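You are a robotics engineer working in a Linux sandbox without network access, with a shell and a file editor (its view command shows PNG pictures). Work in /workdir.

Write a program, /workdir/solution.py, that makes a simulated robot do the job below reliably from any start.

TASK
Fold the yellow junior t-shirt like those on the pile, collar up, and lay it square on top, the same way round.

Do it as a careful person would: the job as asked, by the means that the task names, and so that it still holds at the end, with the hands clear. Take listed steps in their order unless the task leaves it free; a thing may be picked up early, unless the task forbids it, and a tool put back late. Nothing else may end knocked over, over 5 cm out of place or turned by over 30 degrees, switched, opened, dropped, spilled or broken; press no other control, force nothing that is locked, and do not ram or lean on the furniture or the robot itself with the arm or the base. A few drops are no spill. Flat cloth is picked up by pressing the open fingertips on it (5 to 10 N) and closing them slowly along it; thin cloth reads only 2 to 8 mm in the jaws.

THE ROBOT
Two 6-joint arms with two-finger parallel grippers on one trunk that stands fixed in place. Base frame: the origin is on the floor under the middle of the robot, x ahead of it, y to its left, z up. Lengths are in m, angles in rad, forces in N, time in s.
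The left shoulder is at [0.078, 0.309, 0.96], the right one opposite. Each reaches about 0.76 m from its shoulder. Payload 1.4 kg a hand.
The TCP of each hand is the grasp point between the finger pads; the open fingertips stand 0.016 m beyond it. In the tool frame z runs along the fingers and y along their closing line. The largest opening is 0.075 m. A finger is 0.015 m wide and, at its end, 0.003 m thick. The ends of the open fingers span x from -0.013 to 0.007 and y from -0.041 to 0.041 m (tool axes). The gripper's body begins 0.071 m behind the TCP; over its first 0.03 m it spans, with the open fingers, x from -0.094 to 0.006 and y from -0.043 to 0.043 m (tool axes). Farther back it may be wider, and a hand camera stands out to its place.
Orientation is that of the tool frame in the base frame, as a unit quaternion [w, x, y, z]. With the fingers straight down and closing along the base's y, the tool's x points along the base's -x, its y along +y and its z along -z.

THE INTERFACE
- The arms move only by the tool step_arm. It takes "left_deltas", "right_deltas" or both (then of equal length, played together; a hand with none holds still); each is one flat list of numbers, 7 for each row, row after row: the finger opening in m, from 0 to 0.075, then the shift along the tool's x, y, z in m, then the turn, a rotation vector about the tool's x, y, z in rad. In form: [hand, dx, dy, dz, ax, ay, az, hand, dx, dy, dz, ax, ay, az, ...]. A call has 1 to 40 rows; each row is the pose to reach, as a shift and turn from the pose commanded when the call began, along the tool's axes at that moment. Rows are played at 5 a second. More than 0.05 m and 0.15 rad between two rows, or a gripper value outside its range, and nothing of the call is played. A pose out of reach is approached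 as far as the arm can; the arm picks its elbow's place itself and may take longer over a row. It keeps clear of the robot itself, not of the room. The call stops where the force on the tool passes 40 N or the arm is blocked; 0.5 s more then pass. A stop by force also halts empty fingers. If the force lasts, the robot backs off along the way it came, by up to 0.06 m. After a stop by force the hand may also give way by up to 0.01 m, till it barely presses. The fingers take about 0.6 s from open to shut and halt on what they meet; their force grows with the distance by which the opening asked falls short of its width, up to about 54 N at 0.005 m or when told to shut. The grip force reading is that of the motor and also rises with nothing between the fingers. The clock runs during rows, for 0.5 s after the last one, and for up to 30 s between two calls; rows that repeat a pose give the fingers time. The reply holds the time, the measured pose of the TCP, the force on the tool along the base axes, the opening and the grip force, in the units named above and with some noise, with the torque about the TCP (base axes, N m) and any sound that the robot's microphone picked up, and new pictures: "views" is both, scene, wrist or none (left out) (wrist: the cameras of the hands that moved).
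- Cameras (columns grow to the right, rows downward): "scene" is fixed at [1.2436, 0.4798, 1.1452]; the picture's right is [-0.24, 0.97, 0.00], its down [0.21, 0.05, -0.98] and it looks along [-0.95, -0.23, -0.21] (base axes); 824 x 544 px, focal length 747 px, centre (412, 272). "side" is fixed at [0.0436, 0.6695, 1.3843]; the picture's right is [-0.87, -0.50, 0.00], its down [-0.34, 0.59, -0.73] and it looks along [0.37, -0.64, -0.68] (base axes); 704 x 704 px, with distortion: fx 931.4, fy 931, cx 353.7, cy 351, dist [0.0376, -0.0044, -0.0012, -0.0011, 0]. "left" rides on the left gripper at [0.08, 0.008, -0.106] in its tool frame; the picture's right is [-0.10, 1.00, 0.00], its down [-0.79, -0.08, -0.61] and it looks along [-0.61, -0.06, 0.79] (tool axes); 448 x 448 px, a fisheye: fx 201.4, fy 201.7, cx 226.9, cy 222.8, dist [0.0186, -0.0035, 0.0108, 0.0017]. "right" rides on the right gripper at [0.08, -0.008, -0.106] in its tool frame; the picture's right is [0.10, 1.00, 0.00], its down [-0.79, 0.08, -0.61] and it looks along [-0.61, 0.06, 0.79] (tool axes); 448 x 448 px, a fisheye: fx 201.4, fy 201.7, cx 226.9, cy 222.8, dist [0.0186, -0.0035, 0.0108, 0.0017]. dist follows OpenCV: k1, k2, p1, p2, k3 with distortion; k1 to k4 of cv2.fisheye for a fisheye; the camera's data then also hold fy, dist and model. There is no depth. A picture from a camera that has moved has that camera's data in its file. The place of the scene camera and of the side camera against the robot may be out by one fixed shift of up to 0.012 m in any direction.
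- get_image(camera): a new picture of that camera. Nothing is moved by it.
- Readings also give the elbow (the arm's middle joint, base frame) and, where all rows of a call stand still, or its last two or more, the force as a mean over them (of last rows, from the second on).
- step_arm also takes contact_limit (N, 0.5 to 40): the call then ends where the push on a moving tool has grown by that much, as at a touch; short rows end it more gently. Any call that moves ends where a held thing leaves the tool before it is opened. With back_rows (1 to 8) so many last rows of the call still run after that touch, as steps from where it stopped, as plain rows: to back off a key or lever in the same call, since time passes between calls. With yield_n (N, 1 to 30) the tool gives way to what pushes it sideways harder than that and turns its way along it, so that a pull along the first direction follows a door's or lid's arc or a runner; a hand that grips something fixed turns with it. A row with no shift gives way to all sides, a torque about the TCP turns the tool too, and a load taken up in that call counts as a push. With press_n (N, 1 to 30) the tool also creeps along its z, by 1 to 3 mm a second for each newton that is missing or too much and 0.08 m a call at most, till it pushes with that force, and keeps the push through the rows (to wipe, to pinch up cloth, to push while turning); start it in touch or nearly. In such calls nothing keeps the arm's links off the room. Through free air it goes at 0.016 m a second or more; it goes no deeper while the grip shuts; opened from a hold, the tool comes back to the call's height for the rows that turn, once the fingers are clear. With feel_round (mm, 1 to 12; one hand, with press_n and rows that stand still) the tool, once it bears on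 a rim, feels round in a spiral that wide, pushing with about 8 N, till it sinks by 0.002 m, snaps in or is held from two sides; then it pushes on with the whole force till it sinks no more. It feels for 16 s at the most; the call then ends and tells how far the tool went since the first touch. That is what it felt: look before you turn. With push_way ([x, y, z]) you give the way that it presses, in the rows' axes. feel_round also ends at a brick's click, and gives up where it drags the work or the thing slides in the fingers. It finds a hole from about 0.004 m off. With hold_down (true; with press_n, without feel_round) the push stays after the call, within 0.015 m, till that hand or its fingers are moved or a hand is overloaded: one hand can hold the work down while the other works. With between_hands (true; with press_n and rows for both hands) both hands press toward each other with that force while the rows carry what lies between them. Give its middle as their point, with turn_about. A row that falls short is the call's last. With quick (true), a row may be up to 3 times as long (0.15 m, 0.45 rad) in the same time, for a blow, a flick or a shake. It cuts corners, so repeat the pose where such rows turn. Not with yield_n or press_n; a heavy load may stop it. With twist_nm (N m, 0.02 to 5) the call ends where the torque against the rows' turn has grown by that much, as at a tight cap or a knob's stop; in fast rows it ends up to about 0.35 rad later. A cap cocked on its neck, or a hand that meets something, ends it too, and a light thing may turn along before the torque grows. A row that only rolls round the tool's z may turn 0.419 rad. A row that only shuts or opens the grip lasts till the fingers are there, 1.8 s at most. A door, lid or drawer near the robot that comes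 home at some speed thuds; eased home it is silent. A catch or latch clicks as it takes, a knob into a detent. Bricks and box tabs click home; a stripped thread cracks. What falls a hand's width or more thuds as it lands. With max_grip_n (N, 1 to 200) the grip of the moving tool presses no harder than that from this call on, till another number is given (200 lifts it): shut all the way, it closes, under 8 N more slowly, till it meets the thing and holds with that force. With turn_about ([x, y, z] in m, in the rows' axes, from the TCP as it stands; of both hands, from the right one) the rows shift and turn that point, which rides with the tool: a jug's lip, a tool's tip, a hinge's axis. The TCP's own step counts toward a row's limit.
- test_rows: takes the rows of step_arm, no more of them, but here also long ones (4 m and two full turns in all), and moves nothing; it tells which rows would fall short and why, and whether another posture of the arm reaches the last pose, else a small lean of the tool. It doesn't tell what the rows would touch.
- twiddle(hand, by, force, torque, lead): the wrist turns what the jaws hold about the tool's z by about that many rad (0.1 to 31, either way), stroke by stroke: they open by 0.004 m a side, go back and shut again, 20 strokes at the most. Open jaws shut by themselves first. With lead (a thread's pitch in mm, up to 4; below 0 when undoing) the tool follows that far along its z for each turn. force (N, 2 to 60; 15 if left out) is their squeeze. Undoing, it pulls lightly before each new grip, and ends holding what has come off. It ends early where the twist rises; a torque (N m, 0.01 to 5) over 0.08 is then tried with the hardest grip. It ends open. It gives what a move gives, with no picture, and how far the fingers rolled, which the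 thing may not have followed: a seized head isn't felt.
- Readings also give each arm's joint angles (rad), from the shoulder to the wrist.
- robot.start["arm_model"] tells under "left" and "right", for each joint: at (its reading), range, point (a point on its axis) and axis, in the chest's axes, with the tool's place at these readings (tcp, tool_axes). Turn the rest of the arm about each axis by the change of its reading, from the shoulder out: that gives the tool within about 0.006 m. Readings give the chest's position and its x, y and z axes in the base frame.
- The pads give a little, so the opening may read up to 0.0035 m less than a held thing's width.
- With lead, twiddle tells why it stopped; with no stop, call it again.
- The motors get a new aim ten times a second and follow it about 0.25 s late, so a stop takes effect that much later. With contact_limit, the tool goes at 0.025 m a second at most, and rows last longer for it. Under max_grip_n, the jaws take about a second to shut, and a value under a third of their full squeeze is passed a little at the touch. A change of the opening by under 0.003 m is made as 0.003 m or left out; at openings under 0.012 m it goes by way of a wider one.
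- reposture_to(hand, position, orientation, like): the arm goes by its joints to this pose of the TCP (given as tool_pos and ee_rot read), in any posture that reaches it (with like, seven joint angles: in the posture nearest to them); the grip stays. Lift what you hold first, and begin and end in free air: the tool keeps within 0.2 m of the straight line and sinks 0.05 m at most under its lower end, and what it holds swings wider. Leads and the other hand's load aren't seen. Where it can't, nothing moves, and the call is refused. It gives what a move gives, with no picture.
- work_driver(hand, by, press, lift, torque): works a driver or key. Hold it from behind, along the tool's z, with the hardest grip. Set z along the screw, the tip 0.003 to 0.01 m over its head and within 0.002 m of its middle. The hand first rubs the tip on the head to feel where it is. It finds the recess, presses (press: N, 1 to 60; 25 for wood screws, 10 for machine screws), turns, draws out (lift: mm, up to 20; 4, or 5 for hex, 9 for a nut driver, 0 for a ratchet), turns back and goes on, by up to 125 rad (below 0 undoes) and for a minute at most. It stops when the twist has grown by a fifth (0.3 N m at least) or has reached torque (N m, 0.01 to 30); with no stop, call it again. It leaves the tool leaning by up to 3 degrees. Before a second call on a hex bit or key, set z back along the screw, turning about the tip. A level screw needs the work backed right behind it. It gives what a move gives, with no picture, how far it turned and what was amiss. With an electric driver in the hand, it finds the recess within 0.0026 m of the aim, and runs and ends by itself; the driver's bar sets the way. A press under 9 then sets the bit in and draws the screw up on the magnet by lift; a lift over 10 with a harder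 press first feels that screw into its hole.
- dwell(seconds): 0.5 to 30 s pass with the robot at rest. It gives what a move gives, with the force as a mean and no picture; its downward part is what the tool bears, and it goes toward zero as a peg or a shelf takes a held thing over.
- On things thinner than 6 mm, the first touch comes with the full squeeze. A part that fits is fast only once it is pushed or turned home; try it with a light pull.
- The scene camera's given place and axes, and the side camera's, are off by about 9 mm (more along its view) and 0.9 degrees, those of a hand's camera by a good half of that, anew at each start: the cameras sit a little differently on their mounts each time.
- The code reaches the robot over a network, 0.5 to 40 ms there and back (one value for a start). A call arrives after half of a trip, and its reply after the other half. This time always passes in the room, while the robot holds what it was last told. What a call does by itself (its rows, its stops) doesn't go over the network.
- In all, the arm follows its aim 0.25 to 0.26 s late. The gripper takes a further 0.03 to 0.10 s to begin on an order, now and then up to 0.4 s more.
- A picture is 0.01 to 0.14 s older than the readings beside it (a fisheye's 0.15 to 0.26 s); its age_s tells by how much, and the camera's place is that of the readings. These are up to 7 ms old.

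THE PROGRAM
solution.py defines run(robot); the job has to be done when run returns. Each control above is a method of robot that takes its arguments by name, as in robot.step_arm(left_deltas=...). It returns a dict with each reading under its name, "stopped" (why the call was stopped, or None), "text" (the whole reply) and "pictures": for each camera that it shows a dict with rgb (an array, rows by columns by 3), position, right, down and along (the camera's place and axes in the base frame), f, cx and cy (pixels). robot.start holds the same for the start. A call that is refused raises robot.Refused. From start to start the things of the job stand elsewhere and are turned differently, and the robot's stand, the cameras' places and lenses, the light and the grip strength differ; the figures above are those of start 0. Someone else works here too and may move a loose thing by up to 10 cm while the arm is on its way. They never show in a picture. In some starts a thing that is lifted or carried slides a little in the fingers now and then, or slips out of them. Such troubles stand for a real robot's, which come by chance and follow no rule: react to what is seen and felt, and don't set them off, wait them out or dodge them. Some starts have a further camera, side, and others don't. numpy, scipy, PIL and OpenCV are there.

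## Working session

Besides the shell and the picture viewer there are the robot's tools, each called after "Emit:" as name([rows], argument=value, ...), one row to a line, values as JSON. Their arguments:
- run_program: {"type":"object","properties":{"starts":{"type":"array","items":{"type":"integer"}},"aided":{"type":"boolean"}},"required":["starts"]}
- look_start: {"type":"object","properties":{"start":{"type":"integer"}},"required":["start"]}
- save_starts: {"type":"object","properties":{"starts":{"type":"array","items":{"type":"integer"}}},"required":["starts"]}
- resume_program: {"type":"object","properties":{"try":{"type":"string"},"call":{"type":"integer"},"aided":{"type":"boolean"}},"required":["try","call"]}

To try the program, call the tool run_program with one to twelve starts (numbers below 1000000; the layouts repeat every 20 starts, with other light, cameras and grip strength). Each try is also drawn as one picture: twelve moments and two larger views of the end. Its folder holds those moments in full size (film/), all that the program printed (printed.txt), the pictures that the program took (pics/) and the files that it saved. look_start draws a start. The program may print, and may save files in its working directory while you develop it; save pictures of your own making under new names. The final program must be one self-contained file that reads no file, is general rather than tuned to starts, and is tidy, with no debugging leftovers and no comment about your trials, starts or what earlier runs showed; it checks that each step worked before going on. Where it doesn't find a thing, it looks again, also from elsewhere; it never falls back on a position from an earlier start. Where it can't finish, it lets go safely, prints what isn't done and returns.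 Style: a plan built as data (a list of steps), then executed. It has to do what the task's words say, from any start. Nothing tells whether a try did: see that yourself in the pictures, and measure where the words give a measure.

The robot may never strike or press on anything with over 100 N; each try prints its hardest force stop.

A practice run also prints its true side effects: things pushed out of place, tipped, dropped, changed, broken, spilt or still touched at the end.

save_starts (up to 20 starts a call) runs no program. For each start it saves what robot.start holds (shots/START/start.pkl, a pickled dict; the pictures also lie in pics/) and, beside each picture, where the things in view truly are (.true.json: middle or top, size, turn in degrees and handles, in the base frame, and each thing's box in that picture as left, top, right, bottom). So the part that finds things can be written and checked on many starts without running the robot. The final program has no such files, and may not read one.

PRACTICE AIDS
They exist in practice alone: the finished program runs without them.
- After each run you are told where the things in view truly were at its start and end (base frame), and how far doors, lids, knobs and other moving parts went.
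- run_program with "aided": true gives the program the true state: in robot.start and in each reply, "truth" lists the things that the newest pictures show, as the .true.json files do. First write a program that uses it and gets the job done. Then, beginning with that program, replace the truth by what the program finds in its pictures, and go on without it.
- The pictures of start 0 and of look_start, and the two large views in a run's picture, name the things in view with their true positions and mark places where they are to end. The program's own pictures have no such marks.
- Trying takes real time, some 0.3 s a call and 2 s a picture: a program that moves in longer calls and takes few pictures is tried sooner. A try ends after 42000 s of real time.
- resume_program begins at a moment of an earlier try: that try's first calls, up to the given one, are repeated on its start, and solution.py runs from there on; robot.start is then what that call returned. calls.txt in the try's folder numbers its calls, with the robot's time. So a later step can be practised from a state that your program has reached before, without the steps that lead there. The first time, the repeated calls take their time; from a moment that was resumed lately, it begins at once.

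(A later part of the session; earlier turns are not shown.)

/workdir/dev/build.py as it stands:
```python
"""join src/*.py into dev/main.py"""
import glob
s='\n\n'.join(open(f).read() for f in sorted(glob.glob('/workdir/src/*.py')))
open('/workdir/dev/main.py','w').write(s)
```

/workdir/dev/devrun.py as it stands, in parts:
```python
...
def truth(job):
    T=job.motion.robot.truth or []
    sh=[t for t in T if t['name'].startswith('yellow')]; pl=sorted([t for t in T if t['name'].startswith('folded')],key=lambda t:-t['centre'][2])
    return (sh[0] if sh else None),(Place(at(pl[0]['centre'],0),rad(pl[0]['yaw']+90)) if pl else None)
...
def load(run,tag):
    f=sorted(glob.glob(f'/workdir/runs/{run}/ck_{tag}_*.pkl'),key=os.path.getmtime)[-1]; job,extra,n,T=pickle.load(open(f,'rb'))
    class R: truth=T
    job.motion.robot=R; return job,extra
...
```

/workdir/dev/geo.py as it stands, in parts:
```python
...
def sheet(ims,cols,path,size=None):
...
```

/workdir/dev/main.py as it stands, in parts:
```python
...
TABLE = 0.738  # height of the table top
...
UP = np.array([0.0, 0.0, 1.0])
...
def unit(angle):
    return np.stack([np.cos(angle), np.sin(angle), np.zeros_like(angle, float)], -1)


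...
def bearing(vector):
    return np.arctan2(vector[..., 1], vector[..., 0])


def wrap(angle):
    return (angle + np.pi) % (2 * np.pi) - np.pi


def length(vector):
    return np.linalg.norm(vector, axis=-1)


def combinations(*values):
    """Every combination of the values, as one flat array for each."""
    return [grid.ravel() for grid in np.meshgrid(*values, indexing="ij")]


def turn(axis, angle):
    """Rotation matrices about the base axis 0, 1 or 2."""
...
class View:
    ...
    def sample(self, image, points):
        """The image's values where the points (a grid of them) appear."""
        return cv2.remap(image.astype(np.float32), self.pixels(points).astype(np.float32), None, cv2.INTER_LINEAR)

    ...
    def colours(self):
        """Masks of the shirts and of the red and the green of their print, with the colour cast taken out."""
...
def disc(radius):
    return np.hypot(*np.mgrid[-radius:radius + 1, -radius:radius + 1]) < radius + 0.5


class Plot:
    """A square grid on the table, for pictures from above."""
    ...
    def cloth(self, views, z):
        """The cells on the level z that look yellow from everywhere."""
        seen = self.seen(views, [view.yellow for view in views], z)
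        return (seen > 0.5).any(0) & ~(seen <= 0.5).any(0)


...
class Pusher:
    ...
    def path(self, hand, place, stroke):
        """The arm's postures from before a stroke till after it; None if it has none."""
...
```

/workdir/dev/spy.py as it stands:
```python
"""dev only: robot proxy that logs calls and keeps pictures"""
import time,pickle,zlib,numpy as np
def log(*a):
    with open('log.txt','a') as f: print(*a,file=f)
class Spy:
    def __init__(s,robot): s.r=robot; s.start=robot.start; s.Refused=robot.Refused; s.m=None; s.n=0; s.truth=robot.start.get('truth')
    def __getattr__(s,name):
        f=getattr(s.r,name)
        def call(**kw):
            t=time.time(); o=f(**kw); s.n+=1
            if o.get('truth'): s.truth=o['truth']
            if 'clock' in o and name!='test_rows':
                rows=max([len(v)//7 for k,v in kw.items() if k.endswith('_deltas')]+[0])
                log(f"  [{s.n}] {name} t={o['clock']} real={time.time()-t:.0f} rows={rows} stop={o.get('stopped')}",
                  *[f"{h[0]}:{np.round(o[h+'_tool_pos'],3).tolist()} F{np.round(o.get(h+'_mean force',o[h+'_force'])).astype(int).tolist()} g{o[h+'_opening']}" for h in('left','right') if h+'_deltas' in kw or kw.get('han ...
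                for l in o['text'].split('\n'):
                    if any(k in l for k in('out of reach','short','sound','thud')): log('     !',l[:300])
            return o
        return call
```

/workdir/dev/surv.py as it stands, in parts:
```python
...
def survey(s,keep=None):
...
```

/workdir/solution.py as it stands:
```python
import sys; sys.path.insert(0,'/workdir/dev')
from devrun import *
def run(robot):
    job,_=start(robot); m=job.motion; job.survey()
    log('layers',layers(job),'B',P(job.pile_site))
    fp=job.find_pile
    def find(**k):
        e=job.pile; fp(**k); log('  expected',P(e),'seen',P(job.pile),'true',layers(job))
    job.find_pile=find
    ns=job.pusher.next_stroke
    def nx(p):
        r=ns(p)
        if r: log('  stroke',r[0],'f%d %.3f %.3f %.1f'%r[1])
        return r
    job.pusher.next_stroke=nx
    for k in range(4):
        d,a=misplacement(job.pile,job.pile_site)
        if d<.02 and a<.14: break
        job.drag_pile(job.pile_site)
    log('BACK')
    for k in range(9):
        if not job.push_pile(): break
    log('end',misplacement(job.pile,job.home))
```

```bash
cd /workdir; python3 dev/build.py; cat dev/surv.py; ls runs | tr '\n' ' '; ls runs/058_start16; cat runs/058_start16/log.txt | head -30; df -h /workdir | tail -1
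```

```text
import sys,glob,pickle,time; sys.path.insert(0,'/workdir/dev')
from main import *
from geo import sheet
np.set_printoptions(precision=2,suppress=True,linewidth=200)
def survey(s,keep=None):
    D,T=pickle.load(open(glob.glob(f'/workdir/runs/05[67]_start{s}/survey.pkl')[0],'rb'))
    arms={h:Arm(h) for h in HANDS}; C=Calibration(arms); L={}
    for i,(h,c,q) in enumerate(D):
        if keep and i//2 not in keep: continue
        c['rgb']=cv2.imdecode(c['rgb'],1); L.setdefault(h,None); L[h]=L[h] or Lens(c,arms[h].pose(q[h])); C.add(View(h,L[h],c['rgb'],q,arms),True)
    C.fit()
    sh=[t for t in T if t['name'].startswith('yellow')][0]; pl=sorted([t for t in T if t['name'].startswith('folded')],key=lambda t:-t['centre'][2])[0]
    return C,sh,pl
if __name__=='__main__':
    t=time.time(); C,sh,pl=survey(int(sys.argv[1])); print(time.time()-t,len(C.links))
    ims=[]
    for v in C.views:
        im=v.rgb.copy(); im[~v.clear]=im[~v.clear]*.6+[0,0,100]
        for m,c in((v.yellow,(255,0,255)),(v.red,(0,255,255)),(v.green,(255,255,255))): im[m&~ndimage.binary_erosion(m)]=c
        ims.append(im)
    sheet(ims,5,'/workdir/v/s.png',380)
002_start16 003_start16 004_start16 005_start16 006_start16 007_start16 008_start3 009_start16 009_start3 009_start9 010_start16 011_start16 012_start16 013_start16 014_start16 015_start16 016_start16 017_start16 018_start16 019_start16 020_start16 021_start16 022_start16 023_start16 024_start16 025_start16 026_start16 027_start16 028_start16 029_start16 030_start16 031_start16 032_start16 033_start16 034_start16 035_start16 036_start16 037_start16 038_start16 039_start16 040_start16 041_start16 042_start16 043_start16 044_start16 045_start16 046_start16 047_start16 048_start16 049_start16 050_start16 051_start16 052_start16 053_start16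 054_start16 055_start16 056_start0 056_start1 056_start2 056_start3 056_start4 056_start5 056_start6 056_start7 056_start8 056_start9 057_start10 057_start11 057_start12 057_start13 057_start14 057_start15 057_start16 057_start17 057_start18 057_start19 058_start1 058_start10 058_start13 058_start16 058_start18 058_start19 058_start2 058_start7 059_start13 059_start19 059_start2 059_start7 060_start13 060_start2 060_start7 061_start16 062_start16 063_start16 064_start13 064_start2 064_start6 064_start7 calls.txt
ck_heap_38.5_0.409_-0.032.pkl
film
film.png
log.txt
pics
printed.txt
solution.py
  [1] step_arm t=1.6 real=2 rows=5 stop=None l:[0.406, 0.141, 0.986] F[-5, 1, -3] g0.0146 r:[0.409, -0.143, 0.986] F[-5, -2, -2] g0.0152
  [2] step_arm t=5.4 real=4 rows=15 stop=None l:[0.492, 0.26, 0.985] F[5, -2, 2] g0.0146 r:[0.49, -0.261, 0.987] F[2, 1, 1] g0.0152
  [3] step_arm t=8.9 real=3 rows=14 stop=None l:[0.546, 0.242, 1.073] F[4, -1, 1] g0.0146 r:[0.544, -0.244, 1.075] F[3, 1, 1] g0.0152
  [4] step_arm t=12.3 real=3 rows=13 stop=None l:[0.585, 0.202, 0.962] F[-1, 0, 1] g0.0146 r:[0.581, -0.199, 0.963] F[-3, 0, 0] g0.0152
  [5] step_arm t=16.5 real=4 rows=17 stop=None l:[0.326, 0.212, 0.938] F[3, 0, 0] g0.0146 r:[0.325, -0.21, 0.938] F[4, 0, 1] g0.0152
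  [6] step_arm t=21.9 real=5 rows=23 stop=None l:[0.416, 0.354, 0.981] F[-3, -1, -1] g0.0146 r:[0.415, -0.354, 0.983] F[-4, 2, -2] g0.0152
  [7] step_arm t=25.7 real=4 rows=15 stop=None l:[0.411, 0.413, 1.001] F[-4, 0, -2] g0.0146 r:[0.41, -0.412, 1.002] F[-4, 0, -2] g0.0152
pile (0.481 -0.338 -4) true (0.485 -0.338 -4) A (0.440 0.020 45) B (0.435 -0.320 80)
heap [ 0.408 -0.025  0.   ] [0.409, -0.032, 0.77]
  [8] step_arm t=33.6 real=6 rows=16 stop=None l:[0.498, 0.03, 0.959] F[-5, 3, -2] g0.0146 r:[0.411, -0.136, 0.949] F[3, 1, 1] g0.0152
  [9] step_arm t=38.5 real=4 rows=21 stop=None l:[0.409, 0.123, 0.946] F[3, -1, 1] g0.0146 r:[0.524, -0.032, 1.002] F[-5, -4, -2] g0.0152
== CK heap call 9 t=38.5
  [10] step_arm t=47.3 real=6 rows=24 stop=None l:[0.406, -0.171, 0.893] F[-4, 4, 0] g0.0146 r:[0.369, -0.423, 0.973] F[5, -1, 1] g0.0152
  [11] step_arm t=49.0 real=1 rows=6 stop=None l:[0.405, -0.175, 0.772] F[-2, 3, 1] g0.0146
  [12] step_arm t=51.8 real=5 rows=11 stop=None l:[0.394, -0.308, 0.77] F[-4, 7, 3] g0.0146
  [13] step_arm t=53.7 real=2 rows=7 stop=None l:[0.382, -0.267, 0.874] F[3, -6, -2] g0.0146
  [14] step_arm t=59.3 real=5 rows=25 stop=None l:[0.356, 0.419, 0.976] F[2, 1, 0] g0.0146 r:[0.527, -0.391, 0.951] F[-6, 1, -2] g0.0152
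  expected (0.501 -0.396 14) seen (0.503 -0.376 23) true (0.508 -0.377 24)
  [15] step_arm t=67.3 real=5 rows=22 stop=None l:[0.356, 0.419, 0.976] F[1, 1, 0] g0.0146 r:[0.638, -0.472, 0.919] F[-3, 1, 0] g0.0152
  [16] step_arm t=69.0 real=2 rows=6 stop=None r:[0.637, -0.472, 0.793] F[-9, 5, 2] g0.0152
  [17] step_arm t=72.0 real=6 rows=12 stop=None r:[0.598, -0.352, 0.792] F[1, -1, 0] g0.0152
  [18] step_arm t=74.0 real=2 rows=7 stop=None r:[0.618, -0.384, 0.901] F[2, -1, -1] g0.0152
  [19] step_arm t=78.0 real=4 rows=17 stop=None l:[0.356, 0.419, 0.976] F[1, 0, 1] g0.0146 r:[0.487, -0.296, 0.93] F[7, 0, 1] g0.0152
  expected (0.458 -0.333 41) seen (0.455 -0.340 49) true (0.462 -0.342 50)
  [20] step_arm t=85.1 real=5 rows=10 stop=None l:[0.356, 0.419, 0.976] F[1, 0, 0] g0.0146 r:[0.559, -0.215, 0.912] F[4, 2, 1] g0.0152
  [21] step_arm t=87.0 real=2 rows=6 stop=None r:[0.565, -0.215, 0.79] F[-9, -4, 0] g0.0152
  [22] step_arm t=89.6 real=5 rows=10 stop=None r:[0.48, -0.274, 0.779] F[7, 2, -2] g0.0152
  [23] step_arm t=91.5 real=2 rows=7 stop=None r:[0.495, -0.241, 0.896] F[3, 1, -1] g0.0152
  [24] step_arm t=96.1 real=4 rows=20 stop=None l:[0.356, 0.419, 0.976] F[1, 1, 0] g0.0146 r:[0.476, -0.38, 0.938] F[-3, 1, -1] g0.0152
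  expected (0.407 -0.379 57) seen (0.414 -0.383 63) true (0.422 -0.385 63)
/dev/vda        252G  3.1G   79G   4% /
```

```bash
cd /workdir; cat > dev/t_heap2.py <<'EOF'
from devrun import *
from geo import sheet
ims=[]
for s in map(int,sys.argv[1:]):
    job,_=load(f'058_start{s}','heap'); sh,pl=truth(job); c=np.array(sh['centre']); Pl=Plot(c,.16,.001)
    V=job.calibration.views[-4:]
    oc=np.array(sh['own_corners']); d=oc[3]-oc[2]; print(s,c,'s0->s1 %.0f deg %.3f'%(np.degrees(bearing(d)),np.linalg.norm(d)),oc[2],oc[3])
    m=Pl.cloth(V,.742)
    for v in V:
        im=v.sample(v.rgb,Pl.points+.745*UP).astype('u1'); im[m&~ndimage.binary_erosion(m)]=(255,0,255)
        for k,p in enumerate(list(oc)+[sh['neck']]):
            i,j=((np.array(p)-Pl.points[0,0])[:2]/.001).astype(int); cv2.circle(im,(int(j),int(i)),3,[(0,0,0),(0,0,0),(255,0,0),(0,0,255),(255,255,255)][k],-1)
        ims.append(im[::-1,::-1])
sheet(ims,4,'/workdir/v/s.png')
EOF
rm -f v/s.png; cd dev; python3 t_heap2.py 16 13 18 2
```

```text
16 [ 0.409 -0.032  0.77 ] s0->s1 120 deg 0.183 [ 0.47  -0.1    0.741] [0.378 0.058 0.741]
13 [0.534 0.145 0.77 ] s0->s1 88 deg 0.183 [0.55  0.055 0.741] [0.555 0.238 0.741]
18 [0.371 0.094 0.77 ] s0->s1 141 deg 0.183 [0.452 0.052 0.741] [0.31  0.168 0.741]
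2 [0.389 0.029 0.77 ] s0->s1 109 deg 0.183 [ 0.436 -0.049  0.741] [0.376 0.124 0.741]
```

View /workdir/v/s.png

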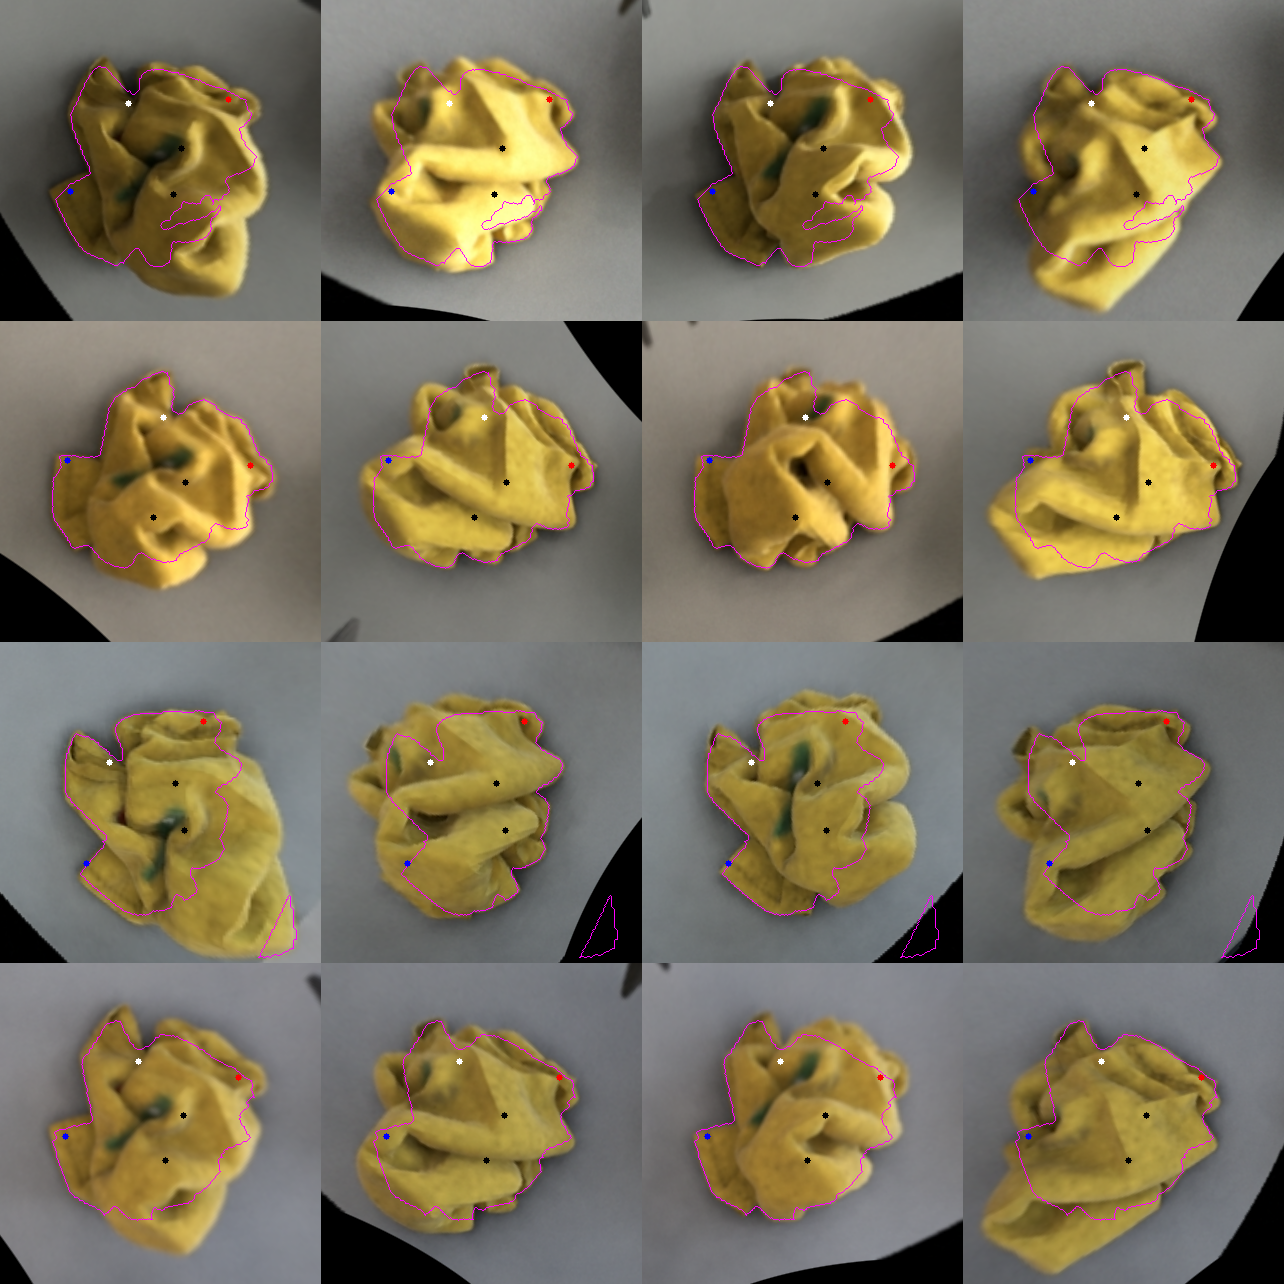

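```bash
cd /workdir; for r in 004 014 031 032; do echo "=== $r"; cat runs/${r}_start16/solution.py; done
```

```text
=== 004
import sys; sys.path.insert(0,'/workdir/dev')
from arm import *
def run(robot):
    r=Rig(robot); sh,pl=r.things(); c=np.array(sh['centre'])
    s0,s1=np.array(sh['own_corners'][2]),np.array(sh['own_corners'][3])
    a=s1+[-0.02,0.012,0]; b=s0+[0,0,0]
    Ra=ori(rad(-60)); Rb=ori(rad(40))
    z=lambda p,h:[p[0],p[1],h]
    r.go('left',z(a,0.87),Ra,0.05)
    r.go('left',z(a,0.775),views='wrist')
    p=r.cmd['left'][0]
    r.send({'left':[(p-[0,0,0.01],Ra,0.05)]*5},'press',press_n=6,views='wrist')
    p,R=r.cmd['left']
    r.send({'left':[(p,R,g) for g in (0.04,0.03,0.02,0.01,0,0)]},'close',press_n=6,views='wrist')
    r.go('left',z(a+[0,0.08,0],0.85),views='wrist')
    sh,pl=r.things(); b=np.array(sh['own_corners'][2])
    r.go('right',z(b,0.87),Rb,0.05)
    r.go('right',z(b,0.785),views='wrist')
    p=r.cmd['right'][0]
    r.send({'right':[(p-[0,0,0.02],Rb,0.05)]*5},'press',press_n=6,views='wrist')
    p,R=r.cmd['right']
    r.send({'right':[(p,R,g) for g in (0.04,0.03,0.02,0.01,0,0)]},'close',press_n=6,views='wrist')
    r.go2(([.42,.17,.92],ori(rad(-10),rad(15)),0),([.42,-.17,.92],ori(rad(10),rad(15)),0),views='both')
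    r.go2(([.48,.22,1.25],ori(0,rad(70)),0),([.48,-.22,1.25],ori(0,rad(70)),0),views='both')
    r.shot('side')
=== 014
import sys; sys.path.insert(0,'/workdir/dev')
from arm import *
def run(robot):
    r=Rig(robot)
    def both(x,z,y0=0.06,w=0.2,g=0,yl=0,yr=0):
        return (V(x,y0+w,z),ori(yl),g),(V(x,y0-w,z),ori(yr),g)
    two(r,[both(.33,1.15),both(.29,1.07),both(.58,.79),both(.61,.765)],views='none')
    release(r,HANDS)
    two(r,[both(.44,.95,w=.16,g=0.03)],views='both')
    sh,_=r.things(); log(sh)
=== 031
import sys; sys.path.insert(0,'/workdir/dev')
from arm import *
def run(robot):
    r=Rig(robot)
    sh,_=r.things(); h=sorted(sh['own_corners'][:2],key=lambda p:-p[1]); A,B=V(*h[0]),V(*h[1])
    u=(A-B)*[1,1,0]; u/=np.linalg.norm(u); ax=V(u[1],-u[0],0); a=np.arctan2(ax[1],ax[0])
    L=A-0.012*u+0.005*ax; Rr=B+0.012*u+0.005*ax
    o=pinch3(r,{'left':(L,gori('left',L,a)),'right':(Rr,gori('right',Rr,a))},g=0.035,views='wrist',slide={'left':-0.012*u,'right':0.012*u})
    if o<0.001: return
    w=np.linalg.norm((L-Rr)[:2])/2-0.004; log('w',w)
    def both(x,z,y0=0.03,w=w,g=0): return (V(x,y0+w,z),ori(0),g),(V(x,y0-w,z),ori(0),g)
    two(r,[both(.36,.85,w=w-.006),both(.42,1.05),both(.45,1.24)],views='scene',hold=3)
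    r.shot('side')
    two(r,[both(.30,1.23),both(.30,1.19),both(.38,1.09),both(.64,.81),both(.70,.78)],views='scene')
    release(r,HANDS)
    two(r,[both(.46,.95,w=.16,g=0.03)],views='both')
    log(r.things()[0])
=== 032
import sys; sys.path.insert(0,'/workdir/dev')
from arm import *
def run(robot):
    r=Rig(robot)
    L,Rr=V(0.378,0.16,0),V(0.372,-0.088,0)
    t=rad(8)
    o=pinch3(r,{'left':(L,ori(rad(-90),t)),'right':(Rr,ori(rad(90),t))},g=0.035,views='wrist',depth=0.012)
    if o<0.001: return
    w=np.linalg.norm((L-Rr)[:2])/2+0.004; log('w',w)
    def both(x,z,y0=0.03,w=w,g=0): return (V(x,y0+w,z),ori(rad(-90),rad(15)),g),(V(x,y0-w,z),ori(rad(90),rad(15)),g)
    two(r,[both(.39,.85),both(.48,1.05),both(.55,1.2)],views='scene',hold=3)
    two(r,[both(.55,1.2,w=w+0.012)],views='scene',hold=3)
    r.shot('side')
    w+=0.008
    two(r,[both(.68,1.17,w=w),both(.66,1.11,w=w),both(.33,.79,w=w),both(.28,.755,w=w)],views='scene')
    release(r,HANDS)
    two(r,[((V(.44,.17,.95),ori(0),0.04),(V(.44,-.12,.95),ori(0),0.04))],views='both')
    log(r.things()[0])
```

```bash
cd /workdir; for r in 045 048 054 055; do echo "=== $r"; cat runs/${r}_start16/solution.py; done
```

```text
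=== 045
import sys; sys.path.insert(0,'/workdir/dev')
from fx import *
def run(robot):
    r=Rig(robot)
    th=rad(45); u=unit(th); v=unit(th+np.pi/2); C=V(.44,.0,0)
    S=lambda a,h,d=.27:span(C+a*u,th,d,TABLE+h)
    duet(r,[S(.19,.43)],hold=4,speed=.12)
    duet(r,[S(.18,.39),S(.09,.35),S(-.06,.27),S(-.125,.2),S(-.11,.15),S(.06,.06),S(.11,.017)],speed=.15)
    release(r,HANDS)
    look(r); T=r.things()[0]; log(T)
    N=np.array(T['neck'])*[1,1,0]; M=N-.118*u
    A=th-np.pi/2
    F=lambda l,h,d=.165,t=22,g=0:span(M+l*v,A,d,TABLE+h,rad(t),g)
    duet(r,[F(.09,.08,.18,g=.04)])
    w=F(.09,0)
    if pinch4(r,{'left':w[0][:2],'right':w[1][:2]},g=.04,views='both')<0.001: raise RuntimeError('miss')
    duet(r,[F(.08,.05,.17),F(0,.2,.175),F(.0,.33,.18)],speed=.15,hold=3,views='both')
    duet(r,[F(-.04,.27,.18),F(-.13,.21,.18),F(-.17,.17,.18)],speed=.12,views='both')
    duet(r,[F(-.11,.15,.18),F(.04,.07,.18),F(.095,.02,.18)],speed=.12,views='both')
    release(r,HANDS)
    look(r); log(r.things()[0])
=== 048
import sys,os; sys.path.insert(0,'/workdir/dev')
from fx import *
def run(robot):
    r=Rig(robot); n=int(os.path.basename(os.getcwd())[:3])
    g,f={47:(.045,20),48:(.07,8),49:(.07,20)}[n]
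    th=rad(45); u=unit(th); v=unit(th+np.pi/2)
    N=V(.548,.108,0); M=N-.118*u
    A=th-np.pi/2
    F=lambda l,h,d=.165,t=22,g=0:span(M+l*v,A,d,TABLE+h,rad(t),g)
    w=F(.09,0); w[0]=(w[0][0],ori(rad(-122),rad(22)),0)
    duet(r,[[(p+[0,0,.08],R,g) for p,R,_ in w]])
    pinch4(r,{'left':w[0][:2],'right':w[1][:2]},g=g,force=f,views='wrist')
    duet(r,[F(.08,.05,.17),F(.04,.12,.175)],speed=.15,views='both')
=== 054
import sys,os; sys.path.insert(0,'/workdir/dev')
from fx import *
def pile(r):
    t=r.things()[1]; log('   PILE',t['centre'],t['yaw']+90); return V(*t['centre'][:2],0),rad(t['yaw']+90)
def stroke(r,face,o,dn,dt,dth,g=.075,n=1):
    c,th=pile(r); a=th+face*np.pi/2; h=(.121,.103)[face%2]
    P=lambda k,back=0,z=.75:((c+k*(dn*unit(a+k*dth/2)+dt*unit(a+k*dth/2+np.pi/2))-(h+back)*unit(a+k*dth)+o*unit(a+k*dth+np.pi/2)+[0,0,z]),ori(((a+2*np.pi)%(2*np.pi)-np.pi)+k*dth,rad(10),a+k*dth),g)
    glide(r,{'right':P(0,.03,.88)}); track(r,{'right':[P(0,.03,.78),P(0,.02)]},speed=.1)
    track(r,{'right':[P(j/8,-.012) for j in range(1,9)]},speed=.06)
    track(r,{'right':[P(1,.02),P(1,.03,.88)]},views='both'); pile(r)
def run(robot):
    r=Rig(robot); n=int(os.path.basename(os.getcwd())[:3])
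    stroke(r,3,-.06,.035,0,rad(15))
    stroke(r,1,-.06,.125,-.025,rad(62))
    th=rad(45); u=unit(th); v=unit(th+np.pi/2)
    N=V(.548,.108,0); M=N-.118*u
    w=span(M+.098*v,th-np.pi/2,.165,.83,rad(22),.07)
    clip=lambda w:[(w[0][0],ori(rad(-122),rad(22),rad(-135)),w[0][2]),w[1]]
    glide(r,dict(zip(HANDS,clip(w))))
    w=clip(span(M+.098*v,th-np.pi/2,.165,TABLE,rad(22),.07))
    pinch4(r,{h:x[:2] for h,x in zip(HANDS,w)},g=.07,force=8,first=.012,views='both')
=== 055
import sys,os; sys.path.insert(0,'/workdir/dev')
from fx import *
from zone import tilted
def run(robot):
    r=Rig(robot); n=int(os.path.basename(os.getcwd())[:3])
    th=rad(45); u=unit(th); v=unit(th+np.pi/2)
    N=V(.548,.108,0); M=N-.118*u
    F=lambda l,h,d=.17,t=22,g=0:span(M+l*v,th-np.pi/2,d,TABLE+h,rad(t),g)
    B=V(.414,-.255,0); tb=rad(66); ub=unit(tb); vb=unit(tb+np.pi/2)
    G=lambda l,h,phi,d=.175,t=18,g=0:tilted(span(B+l*vb,tb-np.pi/2,d,.802+h,rad(t),g),-ub,rad(phi))
    duet(r,[F(.09,.05),F(0.02,.2),F(-.02,.36,.175)],speed=.15)
    duet(r,[G(.05,.33,45)],speed=.15,hold=3,views='both')
    duet(r,[G(.03,.27,50),G(-.07,.2,50),G(-.125,.155,50)],speed=.12,views='both')
    pe={55:55,56:75}[n]
    duet(r,[G(-.085,.135,50),G(.02,.07,pe),G(.06,.035,pe)],speed=.1,views='both')
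    w=G(.06,.035,pe,g=.025)
    r.send({h:[(*r.cmd[h],.025)]*3 for h in HANDS},'open',views='both')
    duet(r,[[(r.cmd[h][0]-.05*r.cmd[h][1][:,2],None,.025) for h in HANDS]],speed=.08)
    duet(r,[[(r.cmd[h][0]+[0,0,.08],None,.025) for h in HANDS]],speed=.12)
    glide(r,{'left':(V(.44,.05,.97),ori(-.5),.04),'right':(V(.47,-.25,.98),ori(0),.04)},views='both')
    log(r.things()[0])
```

```bash
cd /workdir; cat > dev/t_cuff.py <<'EOF'
from devrun import *
from geo import sheet
import surv
def tab(views,middle):
    plot=Plot(middle,.2,.002)
    cloth=ndimage.binary_fill_holes(plot.cloth(views,TABLE+.004))
    lab,_=ndimage.label(ndimage.binary_opening(cloth,disc(2))); cloth=lab==lab[100,100]
    tall=ndimage.binary_fill_holes(plot.cloth(views,TABLE+.022))
    sd=(ndimage.distance_transform_edt(cloth)-ndimage.distance_transform_edt(~cloth))*plot.cell
    rim=plot.points[cloth&~ndimage.binary_erosion(cloth)]
    ang=rad(np.arange(0,360,4))
    def sample(im,offs):
        P=rim[:,None,None]+(np.column_stack([*offs,0*offs[0]])@turn(2,-ang))[None]
        ij=(P-plot.points[0,0])[...,:2]/plot.cell
        return ndimage.map_coordinates(im.astype(float),np.moveaxis(ij,-1,0),order=1,mode='nearest')
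    edge=abs(sample(sd,combinations([0.],np.linspace(-.033,.033,9)))-.001).mean(-1)
    side=np.maximum(0,sample(sd,combinations([-.005,-.013,-.021],[-.048,.048]))+.006).mean(-1)
    inner=combinations([-.008,-.016,-.024],np.linspace(-.028,.028,5))
    solid=1-sample(cloth,inner).mean(-1); high=sample(tall,inner).mean(-1)
    cost=edge/.002+side/.004+4*solid+1.5*high
    i,k=np.unravel_index(cost.argmin(),cost.shape)
    far=length(rim-rim[i])>.05
    return plot,cloth,tall,rim,rim[i],ang[k],cost[i,k],cost[far].min(),(edge[i,k],side[i,k],solid[i,k],high[i,k])
ims=[]
for s in map(int,sys.argv[2:]):
    if sys.argv[1]=='c':
        job,_=load(f'058_start{s}','heap'); sh,pl=truth(job); V=job.calibration.views[-8:]
    else:
        C,sh,pl=surv.survey(s); V=C.views
    c=np.array(sh['centre']); oc=np.array(sh['own_corners']); d=bearing(oc[3]-oc[2])
    plot,cloth,tall,rim,p,a,c0,c1,parts=tab(V,c)
    far=rim[length(rim-p).argmax()]
    loc=lambda x:(x*[1,1,0])@turn(2,a)
    print(s,'angle-d %.0f'%np.degrees(wrap(a-d)),'s1',loc(oc[3]-p)[:2],'s0',loc(oc[2]-p)[:2],'far',loc(far-p)[:2],'cost %.2f next %.2f'%(c0,c1),np.array(parts),flush=True)
    im=np.zeros(cloth.shape+(3,),'u1'); im[cloth]=(200,200,0); im[tall&cloth]=(120,90,0); im=cv2.resize(im,None,fx=2,fy=2,interpolation=cv2.INTER_NEAREST)
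    ij=lambda p:tuple(int(x) for x in ((np.array(p)-plot.points[0,0])[:2]/.001)[::-1])
    cv2.line(im,ij(p+.035*unit(a+np.pi/2)),ij(p-.035*unit(a+np.pi/2)),(255,0,255),2)
    for q,col in((oc[2],(255,0,0)),(oc[3],(0,0,255)),(far,(0,255,0))): cv2.circle(im,ij(q),4,col,-1)
    ims.append(im[::-1,::-1][50:-50,50:-50])
sheet(ims,5,'/workdir/v/s.png',240)
EOF
rm -f v/s.png; cd dev; python3 t_cuff.py c 16 13 18 2 7 1 10 19; cp ../v/s.png ../v/a.png; time python3 t_cuff.py s $(seq 0 19)
```

```text
16 angle-d -56 s1 [-0.03  0.09] s0 [-0.14 -0.06] far [-0.15  0.12] cost 2.45 next 2.63 [0.   0.   0.   0.77]
13 angle-d -60 s1 [-0.03  0.1 ] s0 [-0.12 -0.06] far [-0.15  0.1 ] cost 2.25 next 2.57 [0.   0.   0.   0.59]
18 angle-d -1 s1 [-0.01 -0.04] s0 [-0.2  -0.04] far [-0.21 -0.04] cost 2.53 next 2.68 [0.   0.   0.   0.96]
2 angle-d -53 s1 [-0.03  0.09] s0 [-0.14 -0.05] far [-0.17  0.08] cost 2.73 next 3.04 [0.   0.   0.1  0.69]
7 angle-d -56 s1 [-0.03  0.09] s0 [-0.13 -0.06] far [-0.14  0.11] cost 2.38 next 2.72 [0.   0.   0.   0.67]
1 angle-d -8 s1 [-0.01 -0.03] s0 [-0.19 -0.05] far [-0.21 -0.05] cost 2.85 next 3.11 [0.  0.  0.  0.7]
10 angle-d -141 s1 [-0.16  0.09] s0 [-0.01 -0.02] far [-0.19  0.04] cost 2.72 next 2.93 [0. 0. 0. 1.]
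19 angle-d 1 s1 [-0.02 -0.03] s0 [-0.2  -0.03] far [-0.22 -0.03] cost 2.54 next 2.90 [0.  0.  0.  0.8]
0 angle-d 16 s1 [-0.02 -0.03] s0 [-0.2   0.02] far [-0.21  0.03] cost 2.46 next 2.62 [0.   0.   0.   0.73]
1 angle-d -60 s1 [-0.03  0.09] s0 [-0.13 -0.06] far [-0.18  0.05] cost 2.44 next 2.85 [0.   0.   0.   0.53]
2 angle-d -53 s1 [-0.02  0.09] s0 [-0.13 -0.06] far [-0.17  0.08] cost 2.44 next 2.78 [0.   0.   0.   0.75]
3 angle-d -54 s1 [-0.01  0.09] s0 [-0.12 -0.06] far [-0.16  0.06] cost 2.22 next 2.70 [0.   0.   0.   0.62]
4 angle-d -2 s1 [-0.01 -0.04] s0 [-0.2  -0.05] far [-0.21 -0.05] cost 2.57 next 2.64 [0.   0.   0.   0.94]
5 angle-d -55 s1 [-0.03  0.09] s0 [-0.14 -0.06] far [-0.19 -0.02] cost 2.39 next 2.82 [0.   0.   0.   0.67]
6 angle-d -54 s1 [-0.02  0.09] s0 [-0.13 -0.06] far [-0.18 -0.01] cost 2.21 next 2.88 [0.   0.   0.   0.64]
7 angle-d -0 s1 [-0.   -0.04] s0 [-0.18 -0.04] far [-0.2  -0.04] cost 2.51 next 2.96 [0. 0. 0. 1.]
8 angle-d -54 s1 [-0.02  0.09] s0 [-0.13 -0.05] far [-0.18 -0.02] cost 2.01 next 2.89 [0.  0.  0.  0.6]
9 angle-d -58 s1 [-0.03  0.09] s0 [-0.13 -0.06] far [-0.17  0.07] cost 2.65 next 3.06 [0.   0.   0.   0.88]
10 angle-d -57 s1 [-0.02  0.1 ] s0 [-0.12 -0.05] far [-0.16  0.08] cost 2.88 next 3.02 [0.   0.   0.   0.93]
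11 angle-d -56 s1 [-0.03  0.09] s0 [-0.13 -0.06] far [-0.17  0.07] cost 2.43 next 2.60 [0.  0.  0.  0.6]
12 angle-d 37 s1 [-0.04 -0.06] s0 [-0.18  0.05] far [-0.2   0.06] cost 2.94 next 3.27 [0.   0.   0.   0.87]
13 angle-d -44 s1 [-0.01  0.09] s0 [-0.14 -0.04] far [-0.18  0.01] cost 2.55 next 2.66 [0.   0.   0.   0.52]
14 angle-d -2 s1 [ 0.   -0.04] s0 [-0.18 -0.05] far [-0.2  -0.04] cost 3.20 next 3.39 [0. 0. 0. 1.]
15 angle-d -52 s1 [-0.02  0.1 ] s0 [-0.13 -0.05] far [-0.16  0.08] cost 3.05 next 3.13 [0.   0.   0.   0.93]
16 angle-d -52 s1 [-0.03  0.09] s0 [-0.14 -0.06] far [-0.19 -0.01] cost 2.81 next 2.95 [0.   0.   0.   0.79]
17 angle-d -58 s1 [-0.03  0.09] s0 [-0.13 -0.06] far [-0.18  0.06] cost 2.07 next 3.05 [0.   0.   0.   0.75]
18 angle-d -1 s1 [-0.01 -0.04] s0 [-0.19 -0.05] far [-0.21 -0.05] cost 2.69 next 2.70 [0.   0.   0.   0.94]
19 angle-d -51 s1 [-0.02  0.09] s0 [-0.14 -0.05] far [-0.16  0.07] cost 2.30 next 2.55 [0.   0.   0.   0.53]
real	0m31.246s
user	0m55.312s
sys	0m1.494s
```

View /workdir/v/a.png

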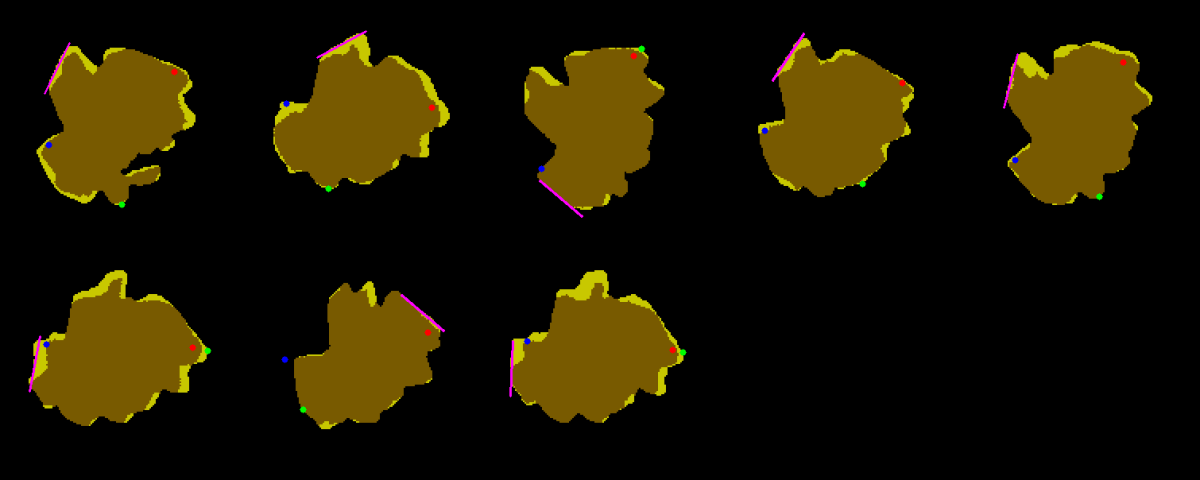

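View /workdir/v/s.png

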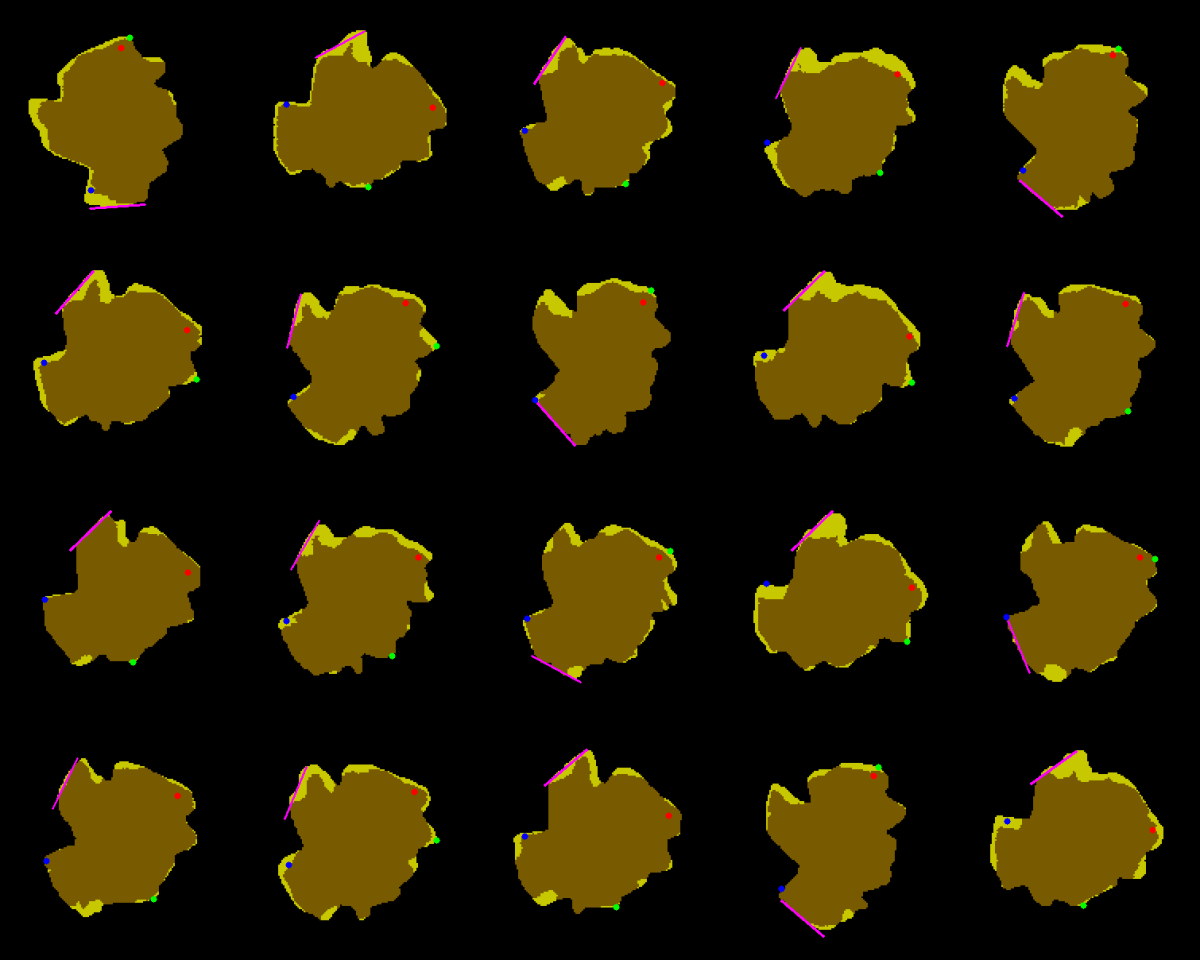

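```bash
cd /workdir; cat > dev/t_mask.py <<'EOF'
from devrun import *
from geo import sheet
ims=[]
for s in map(int,sys.argv[1:]):
    job,_=load(f'058_start{s}','heap')
    for v in job.calibration.views[-4:]:
        im=v.rgb.copy(); m=v.colours()[0]; im[m&~ndimage.binary_erosion(m)]=(255,0,255); ims.append(im[:300])
sheet(ims,4,'/workdir/v/s.png',400)
EOF
rm -f v/s.png; cd dev; python3 t_mask.py 10 16 7
```

```text
(no output)
```

View /workdir/v/s.png

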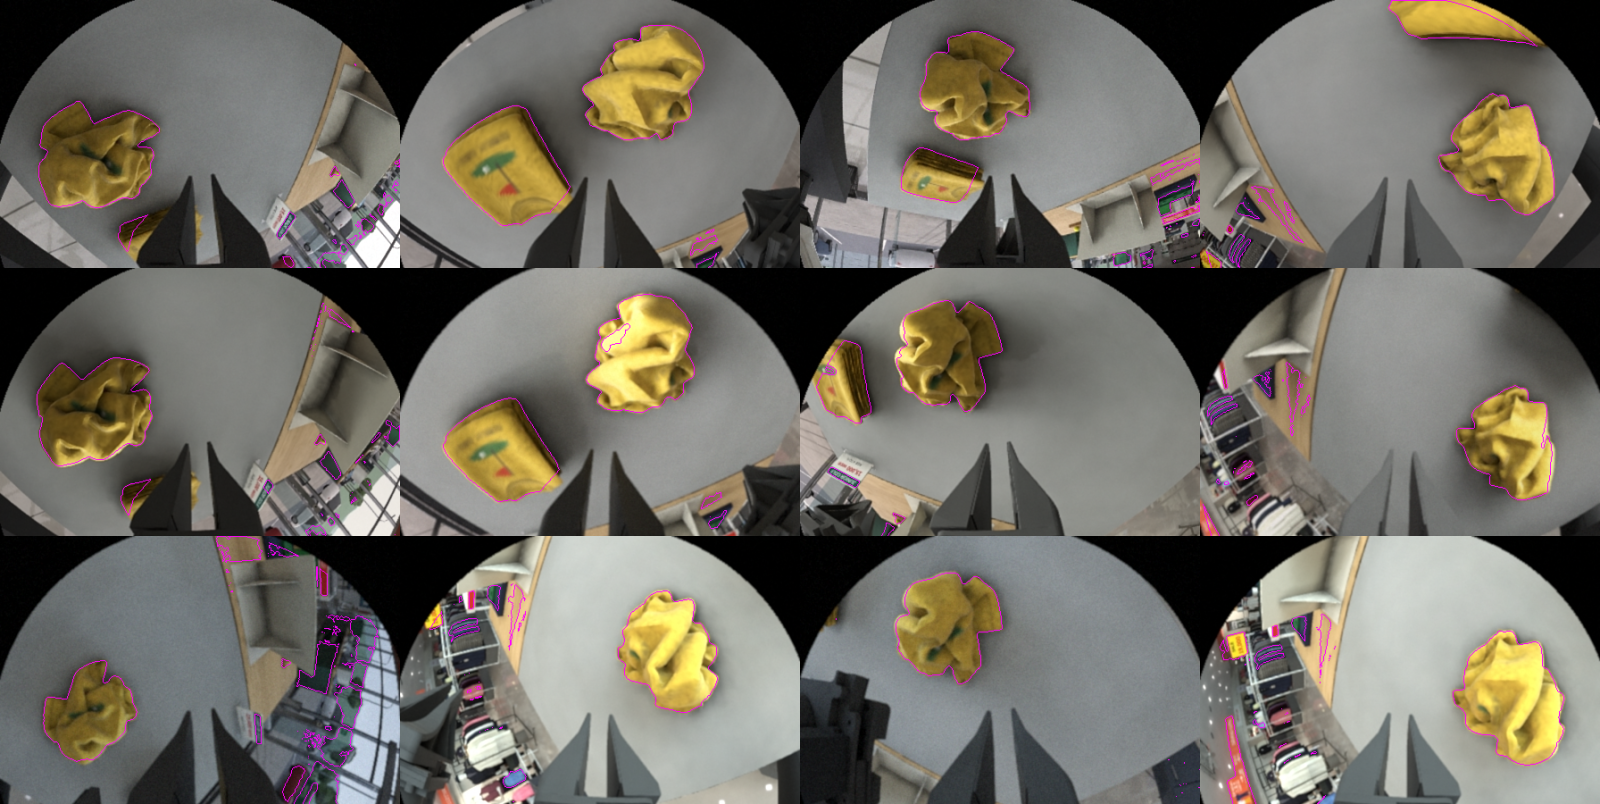

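```bash
cd /workdir; cat > /tmp/a.py <<'EOF'
import sys; sys.path.insert(0,'/workdir/dev')
from devrun import *
from geo import sheet
ims=[]
job,_=load(f'058_start10','heap'); sh,pl=truth(job); Pl=Plot(np.array(sh['centre']),.16,.001); print(sh['own_corners'])
for v in job.calibration.views[-8:]:
    im=v.sample(v.rgb,Pl.points+.742*UP).astype('u1'); m=v.sample(v.yellow,Pl.points+.742*UP)>.5; c=v.sample(v.clear,Pl.points+.742*UP)>.99
    im[m&~ndimage.binary_erosion(m)]=(255,0,255); im[~c]=im[~c]*.5+[0,0,100]; ims.append(im[::-1,::-1])
sheet(ims,4,'/workdir/v/s.png',300)
EOF
rm -f v/s.png; python3 /tmp/a.py
```

```text
[[0.334, -0.039, 0.742], [0.374, -0.062, 0.742], [0.405, -0.123, 0.741], [0.371, 0.057, 0.741]]
```

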